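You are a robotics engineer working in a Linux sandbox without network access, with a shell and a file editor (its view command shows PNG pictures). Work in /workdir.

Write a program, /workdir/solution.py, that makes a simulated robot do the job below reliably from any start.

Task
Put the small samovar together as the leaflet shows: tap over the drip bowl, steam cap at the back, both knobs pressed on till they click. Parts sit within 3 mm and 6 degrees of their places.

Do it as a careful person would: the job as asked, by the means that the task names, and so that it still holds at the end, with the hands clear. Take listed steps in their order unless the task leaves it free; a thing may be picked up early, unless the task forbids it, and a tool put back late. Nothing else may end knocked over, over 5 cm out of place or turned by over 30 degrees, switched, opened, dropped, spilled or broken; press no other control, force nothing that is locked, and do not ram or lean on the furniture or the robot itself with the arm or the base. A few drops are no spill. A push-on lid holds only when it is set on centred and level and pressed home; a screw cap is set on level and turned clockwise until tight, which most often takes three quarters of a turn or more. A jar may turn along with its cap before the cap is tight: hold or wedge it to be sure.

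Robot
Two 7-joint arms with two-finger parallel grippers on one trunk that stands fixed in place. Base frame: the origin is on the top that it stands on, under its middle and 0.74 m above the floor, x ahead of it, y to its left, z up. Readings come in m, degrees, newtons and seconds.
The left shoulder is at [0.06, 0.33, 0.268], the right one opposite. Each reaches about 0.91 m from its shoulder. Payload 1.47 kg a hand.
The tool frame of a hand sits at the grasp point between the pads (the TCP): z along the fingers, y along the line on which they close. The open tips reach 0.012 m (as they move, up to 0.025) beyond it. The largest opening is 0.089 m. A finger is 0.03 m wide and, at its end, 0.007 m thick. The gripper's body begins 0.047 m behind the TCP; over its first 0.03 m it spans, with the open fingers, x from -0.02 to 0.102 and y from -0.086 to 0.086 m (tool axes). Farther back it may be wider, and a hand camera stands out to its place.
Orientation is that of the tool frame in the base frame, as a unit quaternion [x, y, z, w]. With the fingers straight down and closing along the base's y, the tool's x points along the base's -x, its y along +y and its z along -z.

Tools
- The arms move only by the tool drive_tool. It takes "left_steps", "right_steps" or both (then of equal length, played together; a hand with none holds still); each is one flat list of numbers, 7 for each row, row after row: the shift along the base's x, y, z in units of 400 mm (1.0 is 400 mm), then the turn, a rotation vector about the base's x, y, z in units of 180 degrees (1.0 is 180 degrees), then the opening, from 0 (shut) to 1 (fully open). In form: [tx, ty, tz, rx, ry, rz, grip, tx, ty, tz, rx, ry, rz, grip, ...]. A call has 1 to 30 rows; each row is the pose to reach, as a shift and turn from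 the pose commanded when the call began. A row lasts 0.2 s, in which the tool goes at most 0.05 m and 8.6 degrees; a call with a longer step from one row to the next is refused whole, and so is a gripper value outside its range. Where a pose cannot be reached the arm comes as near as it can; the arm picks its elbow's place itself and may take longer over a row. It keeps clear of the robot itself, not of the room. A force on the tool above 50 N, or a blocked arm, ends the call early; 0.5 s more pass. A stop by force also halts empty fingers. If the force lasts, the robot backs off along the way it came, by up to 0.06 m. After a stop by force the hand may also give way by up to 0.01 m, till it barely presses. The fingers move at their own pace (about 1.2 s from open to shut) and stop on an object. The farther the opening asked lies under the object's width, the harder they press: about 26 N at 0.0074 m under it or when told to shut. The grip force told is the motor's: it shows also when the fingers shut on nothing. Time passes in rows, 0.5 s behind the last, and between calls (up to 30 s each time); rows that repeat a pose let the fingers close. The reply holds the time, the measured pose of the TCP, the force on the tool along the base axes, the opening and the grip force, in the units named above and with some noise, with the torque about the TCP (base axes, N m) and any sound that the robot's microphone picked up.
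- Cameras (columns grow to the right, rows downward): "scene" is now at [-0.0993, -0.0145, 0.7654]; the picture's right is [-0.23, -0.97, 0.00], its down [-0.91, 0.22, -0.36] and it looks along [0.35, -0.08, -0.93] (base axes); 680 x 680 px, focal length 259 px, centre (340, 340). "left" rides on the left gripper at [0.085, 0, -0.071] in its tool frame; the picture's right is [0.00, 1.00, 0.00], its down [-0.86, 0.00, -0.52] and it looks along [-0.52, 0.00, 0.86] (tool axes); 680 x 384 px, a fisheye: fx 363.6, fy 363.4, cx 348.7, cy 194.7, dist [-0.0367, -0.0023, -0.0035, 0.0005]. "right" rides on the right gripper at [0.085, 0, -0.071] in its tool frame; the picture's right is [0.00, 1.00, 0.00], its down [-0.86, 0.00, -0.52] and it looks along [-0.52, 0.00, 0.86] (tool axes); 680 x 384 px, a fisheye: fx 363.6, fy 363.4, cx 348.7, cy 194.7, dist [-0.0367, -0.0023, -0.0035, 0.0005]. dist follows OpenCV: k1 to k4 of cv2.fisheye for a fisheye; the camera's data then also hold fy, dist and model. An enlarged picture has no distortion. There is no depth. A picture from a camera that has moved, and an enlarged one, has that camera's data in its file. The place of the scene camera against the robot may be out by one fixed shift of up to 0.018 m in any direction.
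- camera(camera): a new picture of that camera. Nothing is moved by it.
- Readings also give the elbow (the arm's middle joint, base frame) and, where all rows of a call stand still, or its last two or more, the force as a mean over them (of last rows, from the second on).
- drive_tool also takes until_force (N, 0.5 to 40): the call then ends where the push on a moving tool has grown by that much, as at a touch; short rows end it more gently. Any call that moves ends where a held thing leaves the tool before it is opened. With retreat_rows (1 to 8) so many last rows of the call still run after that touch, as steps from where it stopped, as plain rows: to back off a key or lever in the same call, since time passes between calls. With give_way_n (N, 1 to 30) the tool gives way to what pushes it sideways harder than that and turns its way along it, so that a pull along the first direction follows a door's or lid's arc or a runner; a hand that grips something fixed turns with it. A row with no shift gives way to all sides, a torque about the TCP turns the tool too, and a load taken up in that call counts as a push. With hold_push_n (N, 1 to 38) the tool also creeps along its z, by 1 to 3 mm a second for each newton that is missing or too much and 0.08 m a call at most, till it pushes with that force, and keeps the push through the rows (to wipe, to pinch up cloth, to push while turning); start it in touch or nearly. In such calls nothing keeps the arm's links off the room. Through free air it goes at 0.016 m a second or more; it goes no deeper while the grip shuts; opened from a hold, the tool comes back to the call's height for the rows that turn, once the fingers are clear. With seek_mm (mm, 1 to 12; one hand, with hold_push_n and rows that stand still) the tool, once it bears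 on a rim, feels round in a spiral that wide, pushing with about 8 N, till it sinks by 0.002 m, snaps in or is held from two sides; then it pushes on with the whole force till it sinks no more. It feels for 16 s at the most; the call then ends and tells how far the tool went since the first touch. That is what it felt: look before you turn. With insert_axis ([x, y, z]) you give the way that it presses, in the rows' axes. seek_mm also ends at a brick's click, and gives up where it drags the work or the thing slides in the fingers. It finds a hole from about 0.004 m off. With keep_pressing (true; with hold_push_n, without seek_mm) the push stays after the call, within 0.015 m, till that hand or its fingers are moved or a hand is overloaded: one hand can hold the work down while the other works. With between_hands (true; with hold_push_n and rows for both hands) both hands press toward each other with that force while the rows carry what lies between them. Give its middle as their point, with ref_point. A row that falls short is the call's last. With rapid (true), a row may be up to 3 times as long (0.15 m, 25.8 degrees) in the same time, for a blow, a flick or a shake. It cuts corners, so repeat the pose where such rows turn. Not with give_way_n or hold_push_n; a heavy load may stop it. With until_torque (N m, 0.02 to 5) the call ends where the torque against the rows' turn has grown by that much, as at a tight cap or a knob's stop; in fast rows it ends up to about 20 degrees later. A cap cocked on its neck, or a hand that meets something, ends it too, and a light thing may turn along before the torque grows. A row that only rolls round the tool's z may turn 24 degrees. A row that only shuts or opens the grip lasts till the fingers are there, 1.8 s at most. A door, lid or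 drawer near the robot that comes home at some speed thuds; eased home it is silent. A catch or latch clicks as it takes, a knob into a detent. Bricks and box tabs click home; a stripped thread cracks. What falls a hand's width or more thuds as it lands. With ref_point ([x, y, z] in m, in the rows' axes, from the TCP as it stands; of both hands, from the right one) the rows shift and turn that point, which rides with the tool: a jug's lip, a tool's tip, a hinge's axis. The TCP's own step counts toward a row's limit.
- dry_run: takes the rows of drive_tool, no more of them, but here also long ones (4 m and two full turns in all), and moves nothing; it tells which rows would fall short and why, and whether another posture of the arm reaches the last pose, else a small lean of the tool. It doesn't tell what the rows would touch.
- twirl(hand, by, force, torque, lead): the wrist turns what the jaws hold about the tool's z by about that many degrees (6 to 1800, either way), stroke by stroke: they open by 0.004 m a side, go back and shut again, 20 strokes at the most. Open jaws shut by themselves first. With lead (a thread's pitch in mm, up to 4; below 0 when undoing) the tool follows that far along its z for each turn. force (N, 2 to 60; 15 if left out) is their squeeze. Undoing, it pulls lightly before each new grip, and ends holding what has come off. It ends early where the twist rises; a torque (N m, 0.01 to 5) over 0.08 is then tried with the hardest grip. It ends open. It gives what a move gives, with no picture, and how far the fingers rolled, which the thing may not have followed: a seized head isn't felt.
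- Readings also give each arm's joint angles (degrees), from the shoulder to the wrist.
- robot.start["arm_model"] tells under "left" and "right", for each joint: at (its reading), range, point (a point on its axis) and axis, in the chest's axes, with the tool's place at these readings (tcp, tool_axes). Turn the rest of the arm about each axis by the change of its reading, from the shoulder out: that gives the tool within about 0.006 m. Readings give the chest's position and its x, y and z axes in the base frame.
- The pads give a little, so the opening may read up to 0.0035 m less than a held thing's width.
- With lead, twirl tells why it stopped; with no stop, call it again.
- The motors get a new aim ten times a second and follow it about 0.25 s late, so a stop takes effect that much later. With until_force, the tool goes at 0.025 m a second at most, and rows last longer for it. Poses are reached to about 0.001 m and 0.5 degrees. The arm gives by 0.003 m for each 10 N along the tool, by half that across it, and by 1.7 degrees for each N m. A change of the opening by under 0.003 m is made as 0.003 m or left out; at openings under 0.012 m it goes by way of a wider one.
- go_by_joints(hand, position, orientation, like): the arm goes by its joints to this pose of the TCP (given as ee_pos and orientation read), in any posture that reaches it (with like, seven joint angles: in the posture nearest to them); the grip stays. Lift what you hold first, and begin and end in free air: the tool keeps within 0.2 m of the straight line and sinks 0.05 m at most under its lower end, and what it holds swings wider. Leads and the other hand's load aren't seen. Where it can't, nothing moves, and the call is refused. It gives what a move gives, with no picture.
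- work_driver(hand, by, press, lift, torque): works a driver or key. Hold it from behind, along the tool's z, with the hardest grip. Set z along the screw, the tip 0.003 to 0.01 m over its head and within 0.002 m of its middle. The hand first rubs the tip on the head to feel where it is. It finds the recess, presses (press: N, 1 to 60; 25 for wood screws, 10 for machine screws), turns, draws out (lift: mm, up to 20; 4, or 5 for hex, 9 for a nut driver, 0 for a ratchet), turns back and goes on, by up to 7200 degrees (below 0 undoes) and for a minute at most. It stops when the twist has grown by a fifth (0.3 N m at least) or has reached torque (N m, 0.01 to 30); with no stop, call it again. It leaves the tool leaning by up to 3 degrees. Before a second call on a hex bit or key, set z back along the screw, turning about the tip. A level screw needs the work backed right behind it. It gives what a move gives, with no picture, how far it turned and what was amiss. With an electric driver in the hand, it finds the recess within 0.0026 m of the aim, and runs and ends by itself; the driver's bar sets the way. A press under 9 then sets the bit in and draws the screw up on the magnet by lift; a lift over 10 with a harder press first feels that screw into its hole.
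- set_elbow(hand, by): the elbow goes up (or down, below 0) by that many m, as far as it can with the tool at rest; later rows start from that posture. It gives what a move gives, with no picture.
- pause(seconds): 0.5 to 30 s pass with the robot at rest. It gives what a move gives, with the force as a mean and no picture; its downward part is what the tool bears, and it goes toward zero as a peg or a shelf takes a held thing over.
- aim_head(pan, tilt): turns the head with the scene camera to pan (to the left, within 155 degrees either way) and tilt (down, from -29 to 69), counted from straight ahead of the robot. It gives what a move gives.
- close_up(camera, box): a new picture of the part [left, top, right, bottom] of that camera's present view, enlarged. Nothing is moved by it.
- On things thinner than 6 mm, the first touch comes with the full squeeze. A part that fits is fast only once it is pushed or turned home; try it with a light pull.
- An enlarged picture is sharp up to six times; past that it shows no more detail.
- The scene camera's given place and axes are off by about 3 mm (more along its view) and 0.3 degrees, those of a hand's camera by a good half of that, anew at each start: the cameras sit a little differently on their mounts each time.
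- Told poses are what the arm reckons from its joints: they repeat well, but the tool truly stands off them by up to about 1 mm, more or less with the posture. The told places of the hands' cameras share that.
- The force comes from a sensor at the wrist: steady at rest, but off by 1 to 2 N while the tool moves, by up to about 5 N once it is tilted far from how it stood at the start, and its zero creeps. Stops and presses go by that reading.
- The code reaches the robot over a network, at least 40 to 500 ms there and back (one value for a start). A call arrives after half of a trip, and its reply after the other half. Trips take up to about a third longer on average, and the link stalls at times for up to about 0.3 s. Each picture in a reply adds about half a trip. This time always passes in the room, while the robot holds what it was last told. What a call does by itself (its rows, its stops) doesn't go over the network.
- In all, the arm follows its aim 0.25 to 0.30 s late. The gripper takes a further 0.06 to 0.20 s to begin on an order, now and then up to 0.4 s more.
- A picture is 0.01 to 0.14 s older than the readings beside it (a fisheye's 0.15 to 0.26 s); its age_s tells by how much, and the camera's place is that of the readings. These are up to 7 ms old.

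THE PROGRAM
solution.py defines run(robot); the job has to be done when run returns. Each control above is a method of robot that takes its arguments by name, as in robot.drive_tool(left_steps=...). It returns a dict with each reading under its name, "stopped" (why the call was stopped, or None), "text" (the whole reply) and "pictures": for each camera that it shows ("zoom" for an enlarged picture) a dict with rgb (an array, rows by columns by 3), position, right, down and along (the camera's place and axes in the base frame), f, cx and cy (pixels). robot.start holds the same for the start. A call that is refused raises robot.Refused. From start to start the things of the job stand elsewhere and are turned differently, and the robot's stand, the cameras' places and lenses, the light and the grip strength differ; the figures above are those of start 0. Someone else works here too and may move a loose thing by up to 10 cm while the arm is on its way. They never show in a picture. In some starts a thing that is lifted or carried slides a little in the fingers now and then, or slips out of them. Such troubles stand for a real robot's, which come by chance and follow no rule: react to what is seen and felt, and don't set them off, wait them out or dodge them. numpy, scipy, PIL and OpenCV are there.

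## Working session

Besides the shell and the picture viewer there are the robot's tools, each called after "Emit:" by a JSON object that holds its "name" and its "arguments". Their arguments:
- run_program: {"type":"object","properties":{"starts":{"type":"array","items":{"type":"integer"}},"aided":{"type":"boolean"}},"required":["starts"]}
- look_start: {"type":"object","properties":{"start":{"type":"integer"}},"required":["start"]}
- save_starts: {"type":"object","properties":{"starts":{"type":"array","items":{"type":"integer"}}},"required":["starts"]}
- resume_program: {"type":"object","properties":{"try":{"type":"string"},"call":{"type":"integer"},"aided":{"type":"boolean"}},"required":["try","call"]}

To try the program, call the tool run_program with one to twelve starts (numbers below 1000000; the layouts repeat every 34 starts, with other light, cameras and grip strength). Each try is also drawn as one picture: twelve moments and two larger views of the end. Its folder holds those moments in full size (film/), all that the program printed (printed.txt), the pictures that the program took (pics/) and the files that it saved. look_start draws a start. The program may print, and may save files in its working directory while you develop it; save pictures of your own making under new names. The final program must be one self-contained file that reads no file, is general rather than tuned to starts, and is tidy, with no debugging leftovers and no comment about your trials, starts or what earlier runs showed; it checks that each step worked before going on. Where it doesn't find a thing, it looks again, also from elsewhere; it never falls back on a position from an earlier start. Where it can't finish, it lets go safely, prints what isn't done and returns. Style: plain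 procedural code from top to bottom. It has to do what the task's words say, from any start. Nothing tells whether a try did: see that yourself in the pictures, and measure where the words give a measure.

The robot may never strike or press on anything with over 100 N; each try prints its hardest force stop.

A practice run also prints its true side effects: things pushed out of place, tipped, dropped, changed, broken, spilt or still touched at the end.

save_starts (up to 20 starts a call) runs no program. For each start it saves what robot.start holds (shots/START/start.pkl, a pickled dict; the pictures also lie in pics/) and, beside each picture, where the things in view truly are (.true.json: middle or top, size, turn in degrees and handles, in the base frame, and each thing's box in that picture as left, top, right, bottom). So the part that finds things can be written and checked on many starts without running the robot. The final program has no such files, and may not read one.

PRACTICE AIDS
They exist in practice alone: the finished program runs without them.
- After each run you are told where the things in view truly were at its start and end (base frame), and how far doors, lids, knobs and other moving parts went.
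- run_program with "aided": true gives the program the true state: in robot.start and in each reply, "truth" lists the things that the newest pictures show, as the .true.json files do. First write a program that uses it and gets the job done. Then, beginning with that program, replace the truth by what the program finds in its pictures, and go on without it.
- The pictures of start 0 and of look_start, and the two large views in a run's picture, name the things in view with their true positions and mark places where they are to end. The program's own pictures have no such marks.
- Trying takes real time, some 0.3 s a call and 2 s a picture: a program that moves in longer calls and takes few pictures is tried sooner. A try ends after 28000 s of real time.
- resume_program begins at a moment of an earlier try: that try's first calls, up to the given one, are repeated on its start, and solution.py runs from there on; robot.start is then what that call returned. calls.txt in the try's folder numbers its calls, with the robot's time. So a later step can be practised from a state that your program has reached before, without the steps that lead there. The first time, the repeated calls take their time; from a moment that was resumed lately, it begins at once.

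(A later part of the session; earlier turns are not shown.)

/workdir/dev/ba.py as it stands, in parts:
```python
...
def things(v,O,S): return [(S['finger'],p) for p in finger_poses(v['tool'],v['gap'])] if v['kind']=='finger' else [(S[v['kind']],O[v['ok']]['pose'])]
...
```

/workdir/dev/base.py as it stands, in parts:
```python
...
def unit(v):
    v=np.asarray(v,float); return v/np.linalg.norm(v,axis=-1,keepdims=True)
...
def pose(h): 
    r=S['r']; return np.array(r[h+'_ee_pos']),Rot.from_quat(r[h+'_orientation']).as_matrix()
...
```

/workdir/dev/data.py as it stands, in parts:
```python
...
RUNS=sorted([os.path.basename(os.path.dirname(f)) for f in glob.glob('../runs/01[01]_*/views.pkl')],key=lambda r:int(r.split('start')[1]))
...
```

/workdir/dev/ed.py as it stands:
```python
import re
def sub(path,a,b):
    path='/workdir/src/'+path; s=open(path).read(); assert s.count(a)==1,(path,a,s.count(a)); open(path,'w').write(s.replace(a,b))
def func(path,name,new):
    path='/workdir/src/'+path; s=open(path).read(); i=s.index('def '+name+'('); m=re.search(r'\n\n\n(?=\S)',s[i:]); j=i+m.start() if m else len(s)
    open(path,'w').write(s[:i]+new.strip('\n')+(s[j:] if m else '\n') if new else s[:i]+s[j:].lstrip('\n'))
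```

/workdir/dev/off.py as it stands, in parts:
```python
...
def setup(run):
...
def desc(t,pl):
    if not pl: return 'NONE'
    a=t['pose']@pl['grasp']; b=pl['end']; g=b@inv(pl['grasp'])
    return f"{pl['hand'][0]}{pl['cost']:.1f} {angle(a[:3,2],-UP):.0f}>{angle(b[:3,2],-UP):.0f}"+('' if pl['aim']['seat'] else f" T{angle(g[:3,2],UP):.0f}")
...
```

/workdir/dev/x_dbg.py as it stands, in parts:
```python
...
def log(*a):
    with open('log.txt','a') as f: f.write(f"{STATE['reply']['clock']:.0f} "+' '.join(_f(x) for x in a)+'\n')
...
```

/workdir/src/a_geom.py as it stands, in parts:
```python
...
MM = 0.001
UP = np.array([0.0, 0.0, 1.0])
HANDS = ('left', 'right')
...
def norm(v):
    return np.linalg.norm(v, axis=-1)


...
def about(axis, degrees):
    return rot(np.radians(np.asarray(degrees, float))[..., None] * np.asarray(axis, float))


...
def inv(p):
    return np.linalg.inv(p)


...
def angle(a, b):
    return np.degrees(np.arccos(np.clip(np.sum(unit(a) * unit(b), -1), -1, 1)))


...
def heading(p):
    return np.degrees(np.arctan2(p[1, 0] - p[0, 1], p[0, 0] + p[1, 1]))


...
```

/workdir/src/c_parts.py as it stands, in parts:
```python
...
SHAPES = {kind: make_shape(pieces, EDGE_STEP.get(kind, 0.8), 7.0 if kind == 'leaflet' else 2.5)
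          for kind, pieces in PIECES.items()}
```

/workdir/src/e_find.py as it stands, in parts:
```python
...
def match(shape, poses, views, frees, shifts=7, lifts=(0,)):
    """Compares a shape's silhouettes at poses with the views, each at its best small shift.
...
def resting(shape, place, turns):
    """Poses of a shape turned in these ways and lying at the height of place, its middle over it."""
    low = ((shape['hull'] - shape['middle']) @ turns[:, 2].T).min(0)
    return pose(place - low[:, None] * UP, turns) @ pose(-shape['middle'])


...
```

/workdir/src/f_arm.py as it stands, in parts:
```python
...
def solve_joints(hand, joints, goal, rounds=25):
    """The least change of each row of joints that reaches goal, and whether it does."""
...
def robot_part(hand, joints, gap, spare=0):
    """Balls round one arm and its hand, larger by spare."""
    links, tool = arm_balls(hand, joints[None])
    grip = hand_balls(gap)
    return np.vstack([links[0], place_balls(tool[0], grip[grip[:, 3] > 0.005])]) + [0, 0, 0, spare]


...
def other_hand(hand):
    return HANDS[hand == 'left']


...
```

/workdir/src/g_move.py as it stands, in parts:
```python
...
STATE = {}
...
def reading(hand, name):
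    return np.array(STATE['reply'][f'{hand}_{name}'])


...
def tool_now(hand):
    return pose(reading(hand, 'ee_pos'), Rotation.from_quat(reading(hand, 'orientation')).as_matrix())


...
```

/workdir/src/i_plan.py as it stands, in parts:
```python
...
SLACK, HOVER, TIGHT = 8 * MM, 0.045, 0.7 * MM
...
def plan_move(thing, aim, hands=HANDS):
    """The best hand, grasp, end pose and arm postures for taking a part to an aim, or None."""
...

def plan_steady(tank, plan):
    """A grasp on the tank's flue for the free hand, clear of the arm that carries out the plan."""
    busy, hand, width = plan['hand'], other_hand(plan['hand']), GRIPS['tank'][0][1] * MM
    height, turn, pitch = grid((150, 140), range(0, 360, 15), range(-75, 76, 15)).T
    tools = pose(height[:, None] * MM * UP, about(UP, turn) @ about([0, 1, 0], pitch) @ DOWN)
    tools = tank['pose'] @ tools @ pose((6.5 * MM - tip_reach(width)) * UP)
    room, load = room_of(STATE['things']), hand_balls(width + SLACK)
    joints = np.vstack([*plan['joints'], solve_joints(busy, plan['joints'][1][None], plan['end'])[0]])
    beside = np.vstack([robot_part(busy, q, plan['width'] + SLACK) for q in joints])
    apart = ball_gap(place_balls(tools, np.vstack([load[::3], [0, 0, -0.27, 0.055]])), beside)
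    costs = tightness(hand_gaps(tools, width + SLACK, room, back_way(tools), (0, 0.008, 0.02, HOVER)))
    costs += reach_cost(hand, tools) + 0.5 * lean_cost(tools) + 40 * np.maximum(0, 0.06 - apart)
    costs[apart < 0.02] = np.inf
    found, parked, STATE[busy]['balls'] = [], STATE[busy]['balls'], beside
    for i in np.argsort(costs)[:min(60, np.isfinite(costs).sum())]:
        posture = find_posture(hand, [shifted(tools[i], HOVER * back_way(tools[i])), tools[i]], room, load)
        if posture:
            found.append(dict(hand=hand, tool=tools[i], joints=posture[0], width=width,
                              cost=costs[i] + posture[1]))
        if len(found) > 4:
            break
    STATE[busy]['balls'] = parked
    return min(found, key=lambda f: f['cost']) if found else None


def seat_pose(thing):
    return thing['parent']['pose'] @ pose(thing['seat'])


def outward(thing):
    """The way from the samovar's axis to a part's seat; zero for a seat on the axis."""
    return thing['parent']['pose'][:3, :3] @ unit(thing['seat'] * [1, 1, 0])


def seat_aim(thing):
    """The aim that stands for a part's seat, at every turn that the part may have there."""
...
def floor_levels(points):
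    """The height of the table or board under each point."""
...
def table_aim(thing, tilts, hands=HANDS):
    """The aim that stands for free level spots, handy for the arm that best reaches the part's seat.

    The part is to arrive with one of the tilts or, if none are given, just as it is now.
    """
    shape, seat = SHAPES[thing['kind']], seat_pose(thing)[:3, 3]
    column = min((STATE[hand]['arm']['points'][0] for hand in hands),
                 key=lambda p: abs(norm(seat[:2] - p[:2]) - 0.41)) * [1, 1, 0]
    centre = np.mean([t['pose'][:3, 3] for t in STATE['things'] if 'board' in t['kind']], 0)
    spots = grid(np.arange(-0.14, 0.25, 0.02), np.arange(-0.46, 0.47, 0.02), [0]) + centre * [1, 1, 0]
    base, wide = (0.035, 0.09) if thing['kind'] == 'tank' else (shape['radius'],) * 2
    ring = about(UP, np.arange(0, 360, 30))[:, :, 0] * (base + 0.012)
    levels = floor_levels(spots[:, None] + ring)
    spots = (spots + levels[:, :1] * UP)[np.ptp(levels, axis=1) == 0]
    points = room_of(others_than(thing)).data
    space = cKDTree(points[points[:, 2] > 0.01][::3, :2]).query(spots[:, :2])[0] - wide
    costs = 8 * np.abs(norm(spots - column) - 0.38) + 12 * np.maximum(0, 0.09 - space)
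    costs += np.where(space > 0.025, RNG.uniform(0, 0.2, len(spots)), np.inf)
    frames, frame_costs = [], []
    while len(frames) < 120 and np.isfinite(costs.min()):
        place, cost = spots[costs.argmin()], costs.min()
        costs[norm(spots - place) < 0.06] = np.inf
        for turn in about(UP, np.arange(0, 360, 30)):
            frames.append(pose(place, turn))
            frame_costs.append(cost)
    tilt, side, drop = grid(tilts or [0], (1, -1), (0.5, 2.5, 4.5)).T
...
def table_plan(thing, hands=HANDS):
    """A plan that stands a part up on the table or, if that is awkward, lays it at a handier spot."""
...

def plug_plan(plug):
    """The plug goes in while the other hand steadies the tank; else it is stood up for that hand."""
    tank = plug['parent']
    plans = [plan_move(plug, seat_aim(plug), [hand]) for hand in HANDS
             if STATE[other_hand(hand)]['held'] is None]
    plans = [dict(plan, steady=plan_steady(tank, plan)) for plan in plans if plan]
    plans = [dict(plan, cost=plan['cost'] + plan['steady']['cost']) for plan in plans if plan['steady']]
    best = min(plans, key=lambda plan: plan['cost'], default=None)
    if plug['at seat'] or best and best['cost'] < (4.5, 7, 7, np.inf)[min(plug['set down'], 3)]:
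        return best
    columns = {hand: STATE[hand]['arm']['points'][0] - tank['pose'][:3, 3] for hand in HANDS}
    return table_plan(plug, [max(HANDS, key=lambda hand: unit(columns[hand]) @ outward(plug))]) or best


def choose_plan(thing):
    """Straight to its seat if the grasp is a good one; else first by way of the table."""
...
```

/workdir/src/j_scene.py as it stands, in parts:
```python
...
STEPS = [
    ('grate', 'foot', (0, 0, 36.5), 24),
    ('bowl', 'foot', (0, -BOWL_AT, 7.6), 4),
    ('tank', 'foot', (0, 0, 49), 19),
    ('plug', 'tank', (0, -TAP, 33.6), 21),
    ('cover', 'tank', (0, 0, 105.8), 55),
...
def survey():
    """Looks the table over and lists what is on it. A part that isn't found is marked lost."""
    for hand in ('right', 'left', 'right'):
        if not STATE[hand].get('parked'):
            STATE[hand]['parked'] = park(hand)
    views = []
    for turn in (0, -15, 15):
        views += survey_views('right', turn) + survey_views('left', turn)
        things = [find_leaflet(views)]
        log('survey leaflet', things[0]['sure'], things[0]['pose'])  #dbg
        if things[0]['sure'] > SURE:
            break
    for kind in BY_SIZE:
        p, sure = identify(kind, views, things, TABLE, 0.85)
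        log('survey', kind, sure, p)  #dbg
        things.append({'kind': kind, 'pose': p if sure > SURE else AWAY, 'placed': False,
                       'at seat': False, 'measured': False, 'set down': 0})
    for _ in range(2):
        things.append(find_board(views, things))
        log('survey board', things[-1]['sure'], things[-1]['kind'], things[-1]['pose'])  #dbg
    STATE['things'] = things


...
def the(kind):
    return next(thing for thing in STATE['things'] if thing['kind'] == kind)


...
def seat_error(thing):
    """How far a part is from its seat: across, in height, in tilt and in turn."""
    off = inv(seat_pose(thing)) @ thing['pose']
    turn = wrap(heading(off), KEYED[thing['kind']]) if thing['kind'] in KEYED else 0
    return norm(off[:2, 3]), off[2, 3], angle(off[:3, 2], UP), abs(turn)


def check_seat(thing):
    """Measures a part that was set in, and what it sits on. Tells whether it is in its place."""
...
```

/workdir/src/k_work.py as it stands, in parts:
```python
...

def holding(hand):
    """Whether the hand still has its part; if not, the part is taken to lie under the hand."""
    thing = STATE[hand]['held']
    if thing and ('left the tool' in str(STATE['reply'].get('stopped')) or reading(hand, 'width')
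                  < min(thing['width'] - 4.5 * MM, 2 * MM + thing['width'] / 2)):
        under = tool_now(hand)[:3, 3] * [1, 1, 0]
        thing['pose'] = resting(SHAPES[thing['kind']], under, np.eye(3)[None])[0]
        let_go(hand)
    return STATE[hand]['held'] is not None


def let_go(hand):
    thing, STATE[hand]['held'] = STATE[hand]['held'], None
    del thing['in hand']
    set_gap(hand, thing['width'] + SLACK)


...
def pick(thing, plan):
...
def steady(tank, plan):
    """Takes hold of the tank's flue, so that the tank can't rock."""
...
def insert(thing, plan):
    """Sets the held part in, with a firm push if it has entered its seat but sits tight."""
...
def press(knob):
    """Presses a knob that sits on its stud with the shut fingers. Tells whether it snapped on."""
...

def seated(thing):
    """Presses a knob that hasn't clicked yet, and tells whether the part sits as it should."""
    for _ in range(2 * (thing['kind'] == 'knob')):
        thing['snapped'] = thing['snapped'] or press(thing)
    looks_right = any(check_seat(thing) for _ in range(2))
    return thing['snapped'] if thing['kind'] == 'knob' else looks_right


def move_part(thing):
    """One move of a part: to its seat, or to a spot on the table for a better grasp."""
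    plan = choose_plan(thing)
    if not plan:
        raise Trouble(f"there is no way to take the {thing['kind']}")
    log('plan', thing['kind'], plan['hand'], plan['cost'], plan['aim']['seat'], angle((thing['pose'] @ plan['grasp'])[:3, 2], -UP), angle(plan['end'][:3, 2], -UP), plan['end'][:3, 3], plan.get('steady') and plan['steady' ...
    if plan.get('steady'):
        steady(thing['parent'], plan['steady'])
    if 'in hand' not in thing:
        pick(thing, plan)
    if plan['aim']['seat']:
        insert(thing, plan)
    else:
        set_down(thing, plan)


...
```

```bash
cd /workdir && awk '$1>1085 && $1<1260' runs/040_start54/log.txt | cut -c1-110; awk '$1>480 && $1<900' runs/040_start55/log.txt | grep -E "inspect|plan" | cut -c1-110;  grep survey runs/040_start55/log.txt | cut -c1-100; cat runs/0[34]*_start*/log.txt | grep "slipped" | awk '{print $4}' | sort | uniq -c | tr '\n' ' '
```

```text
1097 inspect crown 2 0.83 0.92 [0.3890 -0.6625 0.0064 t15.2 y1.6]
1097 plan crown right 0.68 True 15.20 0.11 [0.31 -0.22 0.23] None
1104 before grasp 0.93 [-0.04 0.20 -0.28]
1108 at grasp [0.64 0.07 0.37] 0.17
1110 gripped 58.40 59.00 [0.10 -0.80 0.70]
1112   STOP stopped in row 7 (right hand): the held thing left the tool; the commanded pose is now the measure
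1114 TROUBLE the crown slipped out
1129 inspect failed crown 2 0
1152 search crown 0 0.77 [0.3590 -0.7180 -0.0025 t0.3 y-0.0]
1165 inspect crown 2 0.78 0.83 [0.3596 -0.7177 -0.0005 t0.3 y0.0]
1165 plan crown right 0.34 True 0.28 0.11 [0.31 -0.22 0.23] None
1172 before grasp 0.95 [0.23 -0.03 -0.08]
1176 at grasp [-0.26 -0.24 0.43] 0.32
1178 gripped 58.40 59.00 [0.10 -0.90 0.70]
1181   STOP stopped in row 6 (right hand): the held thing left the tool; the commanded pose is now the measure
1183 TROUBLE the crown slipped out
1193 inspect crown 2 0.83 0.94 [0.3565 -0.7243 -0.0007 t0.1 y0.0]
1193 plan crown right 0.58 True 0.11 0.11 [0.31 -0.22 0.23] None
1206 before grasp 0.91 [0.22 0.01 0.18]
1210 at grasp [-0.18 0.31 0.54] 0.13
1212 gripped 58.40 59.00 [0.20 -0.70 1.10]
1214   STOP stopped in row 6 (right hand): the held thing left the tool; the commanded pose is now the measure
1216 TROUBLE the crown slipped out
1230 inspect crown 2 0.81 0.93 [0.3609 -0.7409 -0.0006 t0.1 y0.0]
1230 plan crown right 0.54 True 0.09 0.11 [0.31 -0.22 0.23] None
1242 before grasp 0.95 [0.23 0.12 -0.07]
1246 at grasp [0.20 0.21 0.30] 0.26
1248 gripped 58.40 59.00 [-0.10 -0.50 0.90]
1250 carry 9 len 0.59 direct 0.56 top 0.30 ends 0.28 minx 0.31
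530 inspect plug 2 0.75 0.70 [0.1964 -0.0129 0.0012 t0.5 y55.0]
530 plan plug left 1.08 False 0.45 0.00 [0.18 -0.01 0.06] None
600 inspect plug 2 0.86 0.90 [0.1756 -0.0119 0.0000 t0.3 y-0.2]
600 plan plug left 0.64 False 0.29 0.00 [0.16 0.01 0.06] None
657 inspect plug 2 0.85 0.84 [0.1559 0.0083 -0.0004 t0.5 y-0.1]
657 plan plug left 0.69 False 0.45 0.00 [0.18 -0.01 0.06] None
705 inspect plug 2 0.84 0.88 [0.1758 -0.0120 0.0002 t0.3 y0.6]
705 plan plug left 0.86 False 0.35 0.00 [0.18 -0.03 0.06] None
761 inspect plug 2 0.83 0.86 [0.1761 -0.0320 -0.0002 t0.4 y0.1]
761 plan plug right 5.51 True 0.44 0.08 [0.39 0.11 0.14] 4.77
72 survey leaflet 0.94 [0.5749 0.0861 0.0000 t0.0 y-90.5]
72 survey foot 0.82 [0.3116 0.0930 -0.0007 t0.3 y104.4]
72 survey tank 0.75 [0.3382 0.4866 0.0077 t0.2 y111.0]
72 survey cover 0.80 [0.3803 -0.2291 0.0101 t0.5 y-90.1]
72 survey crown 0.78 [0.2585 -0.1742 0.0097 t0.2 y0.0]
72 survey bowl 0.83 [0.1796 0.4615 0.0089 t1.9 y0.0]
72 survey grate 0.86 [0.1688 0.3191 0.0079 t0.6 y-0.0]
72 survey damper 0.74 [0.3709 -0.3717 0.0077 t1.2 y-0.1]
72 survey plug 0.71 [0.4853 -0.2466 0.0103 t101.1 y98.7]
72 survey cap 0.73 [0.1915 -0.3669 0.0094 t1.3 y0.1]
72 survey knob 0.79 [0.1725 -0.3068 0.0209 t104.3 y-17.1]
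72 survey knob 0.79 [0.1601 -0.1196 0.0134 t101.5 y-14.0]
72 survey board 0.90 parts board [0.3101 -0.2742 0.0000 t0.0 y-90.1]
72 survey board 0.91 tank board [0.2815 0.3710 -0.0000 t0.0 y-85.9]
      6 bowl       3 cap       2 cover       7 crown       2 damper       4 grate       6 knob      15 plug       3 tank 
```

```bash
cd /workdir/dev && cat > plugs.py <<'E'
from off import *
import re
def from_log(run):
    setup(RUNS[0]); things=[]
    for l in open(f'/workdir/runs/{run}/log.txt'):
        m=re.match(r'\d+ survey (\w+) [\d.]+ (\w+ board )?\[(\S+) (\S+) (\S+) t(\S+) y(\S+)\]',l)
        if m:
            k=(m[2] or m[1]).strip(); x,y,z,t,yaw=map(float,m.groups()[2:])
            if k=='leaflet': things=[]
            things.append({'kind':k,'pose':pose([x,y,z],about(UP,yaw)@about([1,0,0],t)),'placed':False,'at seat':False,'set down':0})
    STATE['things']=things
def upto(kind):
    for kd,base,seat,depth in STEPS:
        t=next(t for t in STATE['things'] if t['kind']==kd and not t['placed']); t.update(parent=the(base),seat=np.array(seat)*MM,depth=depth*MM)
        if kd==kind: return t
        t['pose']=seat_pose(t); t['placed']=True
def latest():
    out={}
    for d in sorted(_g.glob('/workdir/runs/0[34]*_start*')):
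        if os.path.exists(d+'/log.txt') and 'tank board [' in open(d+'/log.txt').read(): out[int(d.split('start')[1])%34]=d.split('/')[-1]
    return [out[k] for k in sorted(out)]
import glob as _g
if __name__=='__main__':
  for run in (latest()[int(sys.argv[1])::2] if len(sys.argv[1])==1 else sys.argv[1:]):
    from_log(run); t=upto('plug'); line=run+f" yaw{heading(the('foot')['pose']):.0f}"; t0=time.time()
    if angle(t['pose'][:3,2],UP)>20: t['pose']=pose(t['pose'][:3,3]*[1,1,0]+floor_levels(t['pose'][None,:3,3])[0]*UP)
    for i in range(5):
        pl=choose_plan(t); line+=' | '+desc(t,pl)
        if not pl or pl['aim']['seat']: break
        g=pl['end']@inv(pl['grasp']); t['set down']+=1; t['pose']=g; line+=str(g[:2,3].round(2))
    print(line,f't{time.time()-t0:.0f}',flush=True)
E
export OMP_NUM_THREADS=1 OPENBLAS_NUM_THREADS=1; (timeout 570 python plugs.py 0 > /tmp/f1.txt 2>&1 &) ; timeout 570 python plugs.py 1 > /tmp/f2.txt 2>&1; sleep 20; cat /tmp/f1.txt /tmp/f2.txt
```

```text
037_start36 yaw-177 | r0.9 2>0 T0[0.27 0.03] | l3.1 0>0 t17
037_start38 yaw19 | r3.8 4>0 t2
037_start41 yaw2 | r2.7 3>0 t1
038_start43 yaw-9 | r4.1 6>0 t2
038_start45 yaw-66 | r3.1 4>0 t3
038_start47 yaw73 | r3.2 2>1 t1
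038_start49 yaw-32 | r4.1 3>0 t3
038_start51 yaw9 | r3.7 0>1 t1
040_start53 yaw106 | r1.2 1>0 T0[0.19 0.04] | l3.9 0>0 t14
040_start55 yaw104 | r3.1 0>0 t2
040_start57 yaw85 | r3.6 2>1 t1
040_start59 yaw94 | r3.6 15>15 t3
037_start28 yaw19 | r3.5 8>8 t3
037_start30 yaw145 | r1.0 2>0 T0[0.25 0.06] | l3.5 0>1 t17
038_start37 yaw-71 | r1.1 3>0 T0[0.25 0.02] | r4.5 0>0 t16
037_start40 yaw74 | r3.2 3>0 t1
038_start42 yaw-1 | r4.3 0>1 t2
040_start44 yaw-27 | r3.5 8>8 T0[ 0.33 -0.  ] | r3.8 0>0 t10
040_start46 yaw-10 | r2.7 0>0 t1
038_start48 yaw164 | l2.5 15>15 T0[0.28 0.02] | r0.9 0>0 T0[0.28 0.02] | l1.1 0>0 T0[0.28 0.02] | l1.0 0>0 T0[0.28 0.02] | l1.3 0>0 T0[0.26 0.02] t37
038_start50 yaw3 | r3.2 1>0 t3
038_start52 yaw160 | r0.7 0>0 T0[0.27 0.03] | l2.9 0>0 t16
040_start54 yaw122 | r1.0 3>0 T0[0.26 0.  ] | l4.3 0>1 t17
040_start56 yaw-116 | r0.7 1>0 T0[0.29 0.03] | r6.3 0>0 t16
040_start58 yaw136 | r0.7 1>0 T0[0.25 0.02] | l3.9 0>1 t17
040_start60 yaw103 | r1.3 3>0 T0[0.2  0.04] | l3.6 0>0 t9
037_start29 yaw-155 | r1.3 1>0 T0[ 0.18 -0.02] | l4.3 0>0 t14
```

```bash
cd /workdir && python - <<'E'
import sys; sys.path.insert(0,'/workdir/dev')
from ed import *
sub('i_plan.py','''def plan_steady(tank, plan):
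    """A grasp on the tank's flue for the free hand, clear of the arm that carries out the plan."""''','''def plan_steady(tank, plan, early):
    """A grasp on the tank's flue for the free hand, clear of the arm that carries out the plan.

    An early one is taken before that arm picks up its part.
    """''')
sub('i_plan.py',"""    joints = np.vstack([*plan['joints'], solve_joints(busy, plan['joints'][1][None], plan['end'])[0]])
    beside = np.vstack([robot_part(busy, q, plan['width'] + SLACK) for q in joints])""","""    joints = np.vstack([*plan['joints'], solve_joints(busy, plan['joints'][1][None], plan['end'])[0]])
    beside = np.vstack([robot_part(busy, q, plan['width'] + SLACK) for q in joints[0 if early else 1:]])""")
sub('i_plan.py',"joints=posture[0], width=width,\n","joints=posture[0], width=width, early=early,\n")
sub('i_plan.py','''    costs += np.where(space > 0.025,''','''    for hand in set(HANDS) - set(hands):
        lane = np.linspace(STATE[hand]['arm']['points'][0], thing['parent']['pose'][:3, 3], 10)
        costs += 15 * np.maximum(0, 0.25 - cKDTree(lane[:, :2]).query(spots[:, :2])[0])
    costs += np.where(space > 0.025,''')
sub('i_plan.py','''    The part is to arrive with one of the tilts or, if none are given, just as it is now.
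''','''    An arm that isn't among hands is left a lane to the samovar. The part is to arrive with one
    of the tilts or, if none are given, just as it is now.
''')
func('i_plan.py','plug_plan','''def plug_plan(plug):
    """The plug goes in while the other hand steadies the tank; else it is stood up for a better start."""
    tank, best = plug['parent'], None
    for hand in HANDS:
        plan = not STATE[other_hand(hand)]['held'] and plan_move(plug, seat_aim(plug), [hand])
        hold = plan and (plan_steady(tank, plan, True) or plan_steady(tank, plan, False))
        if hold:
            cost = plan['cost'] + hold['cost'] + (0 if hold['early'] else 4)
            if not best or cost < best['cost']:
                best = dict(plan, steady=hold, cost=cost)
    if plug['at seat'] or best and best['cost'] < (4.5, 7, 9, np.inf)[min(plug['set down'], 3)]:
        return best
    columns = {hand: STATE[hand]['arm']['points'][0] - tank['pose'][:3, 3] for hand in HANDS}
    return table_plan(plug, [max(HANDS, key=lambda hand: unit(columns[hand]) @ outward(plug))]) or best
''')
sub('k_work.py','''    if plan.get('steady'):
        steady(thing['parent'], plan['steady'])
    if 'in hand' not in thing:
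        pick(thing, plan)
''','''    hold = plan.get('steady')
    if hold and hold['early']:
        steady(thing['parent'], hold)
    if 'in hand' not in thing:
        pick(thing, plan)
    if hold and not hold['early']:
        steady(thing['parent'], hold)
''')
func('k_work.py','holding','''def holding(hand):
    """Whether the hand still has its part; if not, the part is taken to be on its seat or the table below."""
    thing = STATE[hand]['held']
    if thing and ('left the tool' in str(STATE['reply'].get('stopped')) or reading(hand, 'width')
                  < min(thing['width'] - 4.5 * MM, 2 * MM + thing['width'] / 2)):
        p, seat = tool_now(hand) @ thing['in hand'], seat_pose(thing)[:3, 3]
        below = resting(SHAPES[thing['kind']], tool_now(hand)[:3, 3] * [1, 1, 0], np.eye(3)[None])[0]
        thing['at seat'] = bool(norm(p[:2, 3] - seat[:2]) < 0.025)
        thing['pose'] = pose(seat, p[:3, :3]) if thing['at seat'] else below
        let_go(hand)
    return STATE[hand]['held'] is not None
''')
func('k_work.py','seated','''def seated(thing):
    """Tells whether a part sits as it should. A knob that hasn't clicked yet is pressed."""
    looks_right = any(check_seat(thing) for _ in range(2))
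    if thing['kind'] != 'knob':
        return looks_right
    across, _, tilt, _ = seat_error(thing)
    if not thing['snapped'] and across < 3 * MM and tilt < 10:
        thing['snapped'] = press(thing) or press(thing)
        check_seat(thing)
    return thing['snapped']
''')
sub('j_scene.py',"'measured': False, 'set down': 0}","'measured': False, 'snapped': False, 'set down': 0}")
E
cd dev; export OMP_NUM_THREADS=1 OPENBLAS_NUM_THREADS=1; (timeout 570 python plugs.py 0 > /tmp/f1.txt 2>&1 &) ; timeout 570 python plugs.py 1 > /tmp/f2.txt 2>&1; cat /tmp/f1.txt /tmp/f2.txt | grep -E "T0|NONE|Error"
```

```text
037_start36 yaw-177 | r0.9 2>0 T0[0.27 0.03] | l3.1 0>0 t18
040_start53 yaw106 | r1.5 8>8 T0[0.43 0.26] | l3.7 0>0 t12
037_start30 yaw145 | r1.2 2>0 T0[0.23 0.08] | l3.6 0>1 t17
038_start37 yaw-71 | r1.7 3>0 T0[ 0.35 -0.56] | r4.4 0>0 t6
040_start44 yaw-27 | r2.9 15>15 T0[ 0.33 -0.1 ] | r3.7 0>0 t11
038_start48 yaw164 | l2.4 15>15 T0[0.52 0.48] | l3.1 0>1 t17
038_start52 yaw160 | r0.7 0>0 T0[0.25 0.03] | l2.9 0>0 t17
040_start54 yaw122 | r1.2 3>0 T0[0.26 0.02] | l4.3 0>1 t16
040_start56 yaw-116 | r0.8 1>0 T0[0.29 0.03] | r6.2 0>0 t15
040_start58 yaw136 | r0.8 1>0 T0[0.27 0.02] | l3.7 0>1 t20
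040_start60 yaw103 | r1.5 8>8 T0[0.46 0.2 ] | l3.5 0>0 t8
037_start29 yaw-155 | r1.2 1>0 T0[0.22 0.08] | l3.6 0>0 t19
```

```bash
cd /workdir && cat build.py && wc -l src/*.py && cat dev/x_dbg.py
```

```text
import glob,sys,re
def source(): return '\n\n'.join(open(f).read().rstrip('\n')+'\n' for f in sorted(glob.glob('/workdir/src/*.py')))
if __name__=='__main__':
    s=source()
    if len(sys.argv)==1: s=''.join(l for l in s.splitlines(True) if not l.rstrip().endswith('#dbg'))
    for extra in sys.argv[1:]: s+='\n\n'+open(extra).read()
    compile(s,'solution.py','exec'); open('/workdir/solution.py','w').write(s)
    96 src/a_geom.py
   160 src/b_shapes.py
    71 src/c_parts.py
   141 src/d_fit.py
   242 src/e_find.py
   305 src/f_arm.py
   153 src/g_move.py
   154 src/h_look.py
   336 src/i_plan.py
   207 src/j_scene.py
   377 src/k_work.py
  2242 total
import time,pickle
_T0=time.time(); _N=[0]
def _f(x):
    if isinstance(x,np.ndarray) and x.shape==(4,4): return f"[{x[0,3]:.4f} {x[1,3]:.4f} {x[2,3]:.4f} t{angle(x[:3,2],UP):.1f} y{heading(x):.1f}]"
    if isinstance(x,np.ndarray): return '['+' '.join(f'{v:.2f}' if abs(v)<20 else f'{v:.0f}' for v in x.ravel())+']'
    if isinstance(x,(float,np.floating)): return f'{x:.2f}'
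    return str(x)
def log(*a):
    with open('log.txt','a') as f: f.write(f"{STATE['reply']['clock']:.0f} "+' '.join(_f(x) for x in a)+'\n')
def show(views,things,name):
    for view in views:
        scale=480/max(view['rgb'].shape[:2])
        im=(255*(view['rgb'][:,:,::-1]/255.)**.75).astype(np.uint8); im=cv2.resize(im,None,fx=scale,fy=scale,interpolation=cv2.INTER_AREA)
        eye=view['camera'][:3,3]
        for k,(s,p) in enumerate(things):
            P=carry(p,outline(s,spot(inv(p),eye))[0]); P=P[~hidden(P,eye,view['hides']+things[:k]+things[k+1:])]
            for u in (project(view,P)+0.5)*scale-0.5:
                x,y=int(round(u[0])),int(round(u[1]))
                if 0<=x<im.shape[1] and 0<=y<im.shape[0]: im[y,x:x+2]=(0,255,0) if k==0 else (255,80,0)
        _N[0]+=1; cv2.putText(im,f"{_N[0]} {name} {STATE['reply']['clock']:.0f}",(3,14),0,0.5,(255,0,255),1); cv2.imwrite(f"v{_N[0]:03d}_{name.replace(' ','_')}.jpg",im)
def path_stats(hand,path):
    P=forward(hand,np.vstack([np.linspace(a,b,8) for a,b in zip(path,path[1:])]))[2][:,:3,3]; E=P[[0,-1]]
    return 'len',norm(np.diff(P,axis=0)).sum(),'direct',norm(E[0]-E[1]),'top',P[:,2].max(),'ends',E[:,2].max(),'minx',P[:,0].min()
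```

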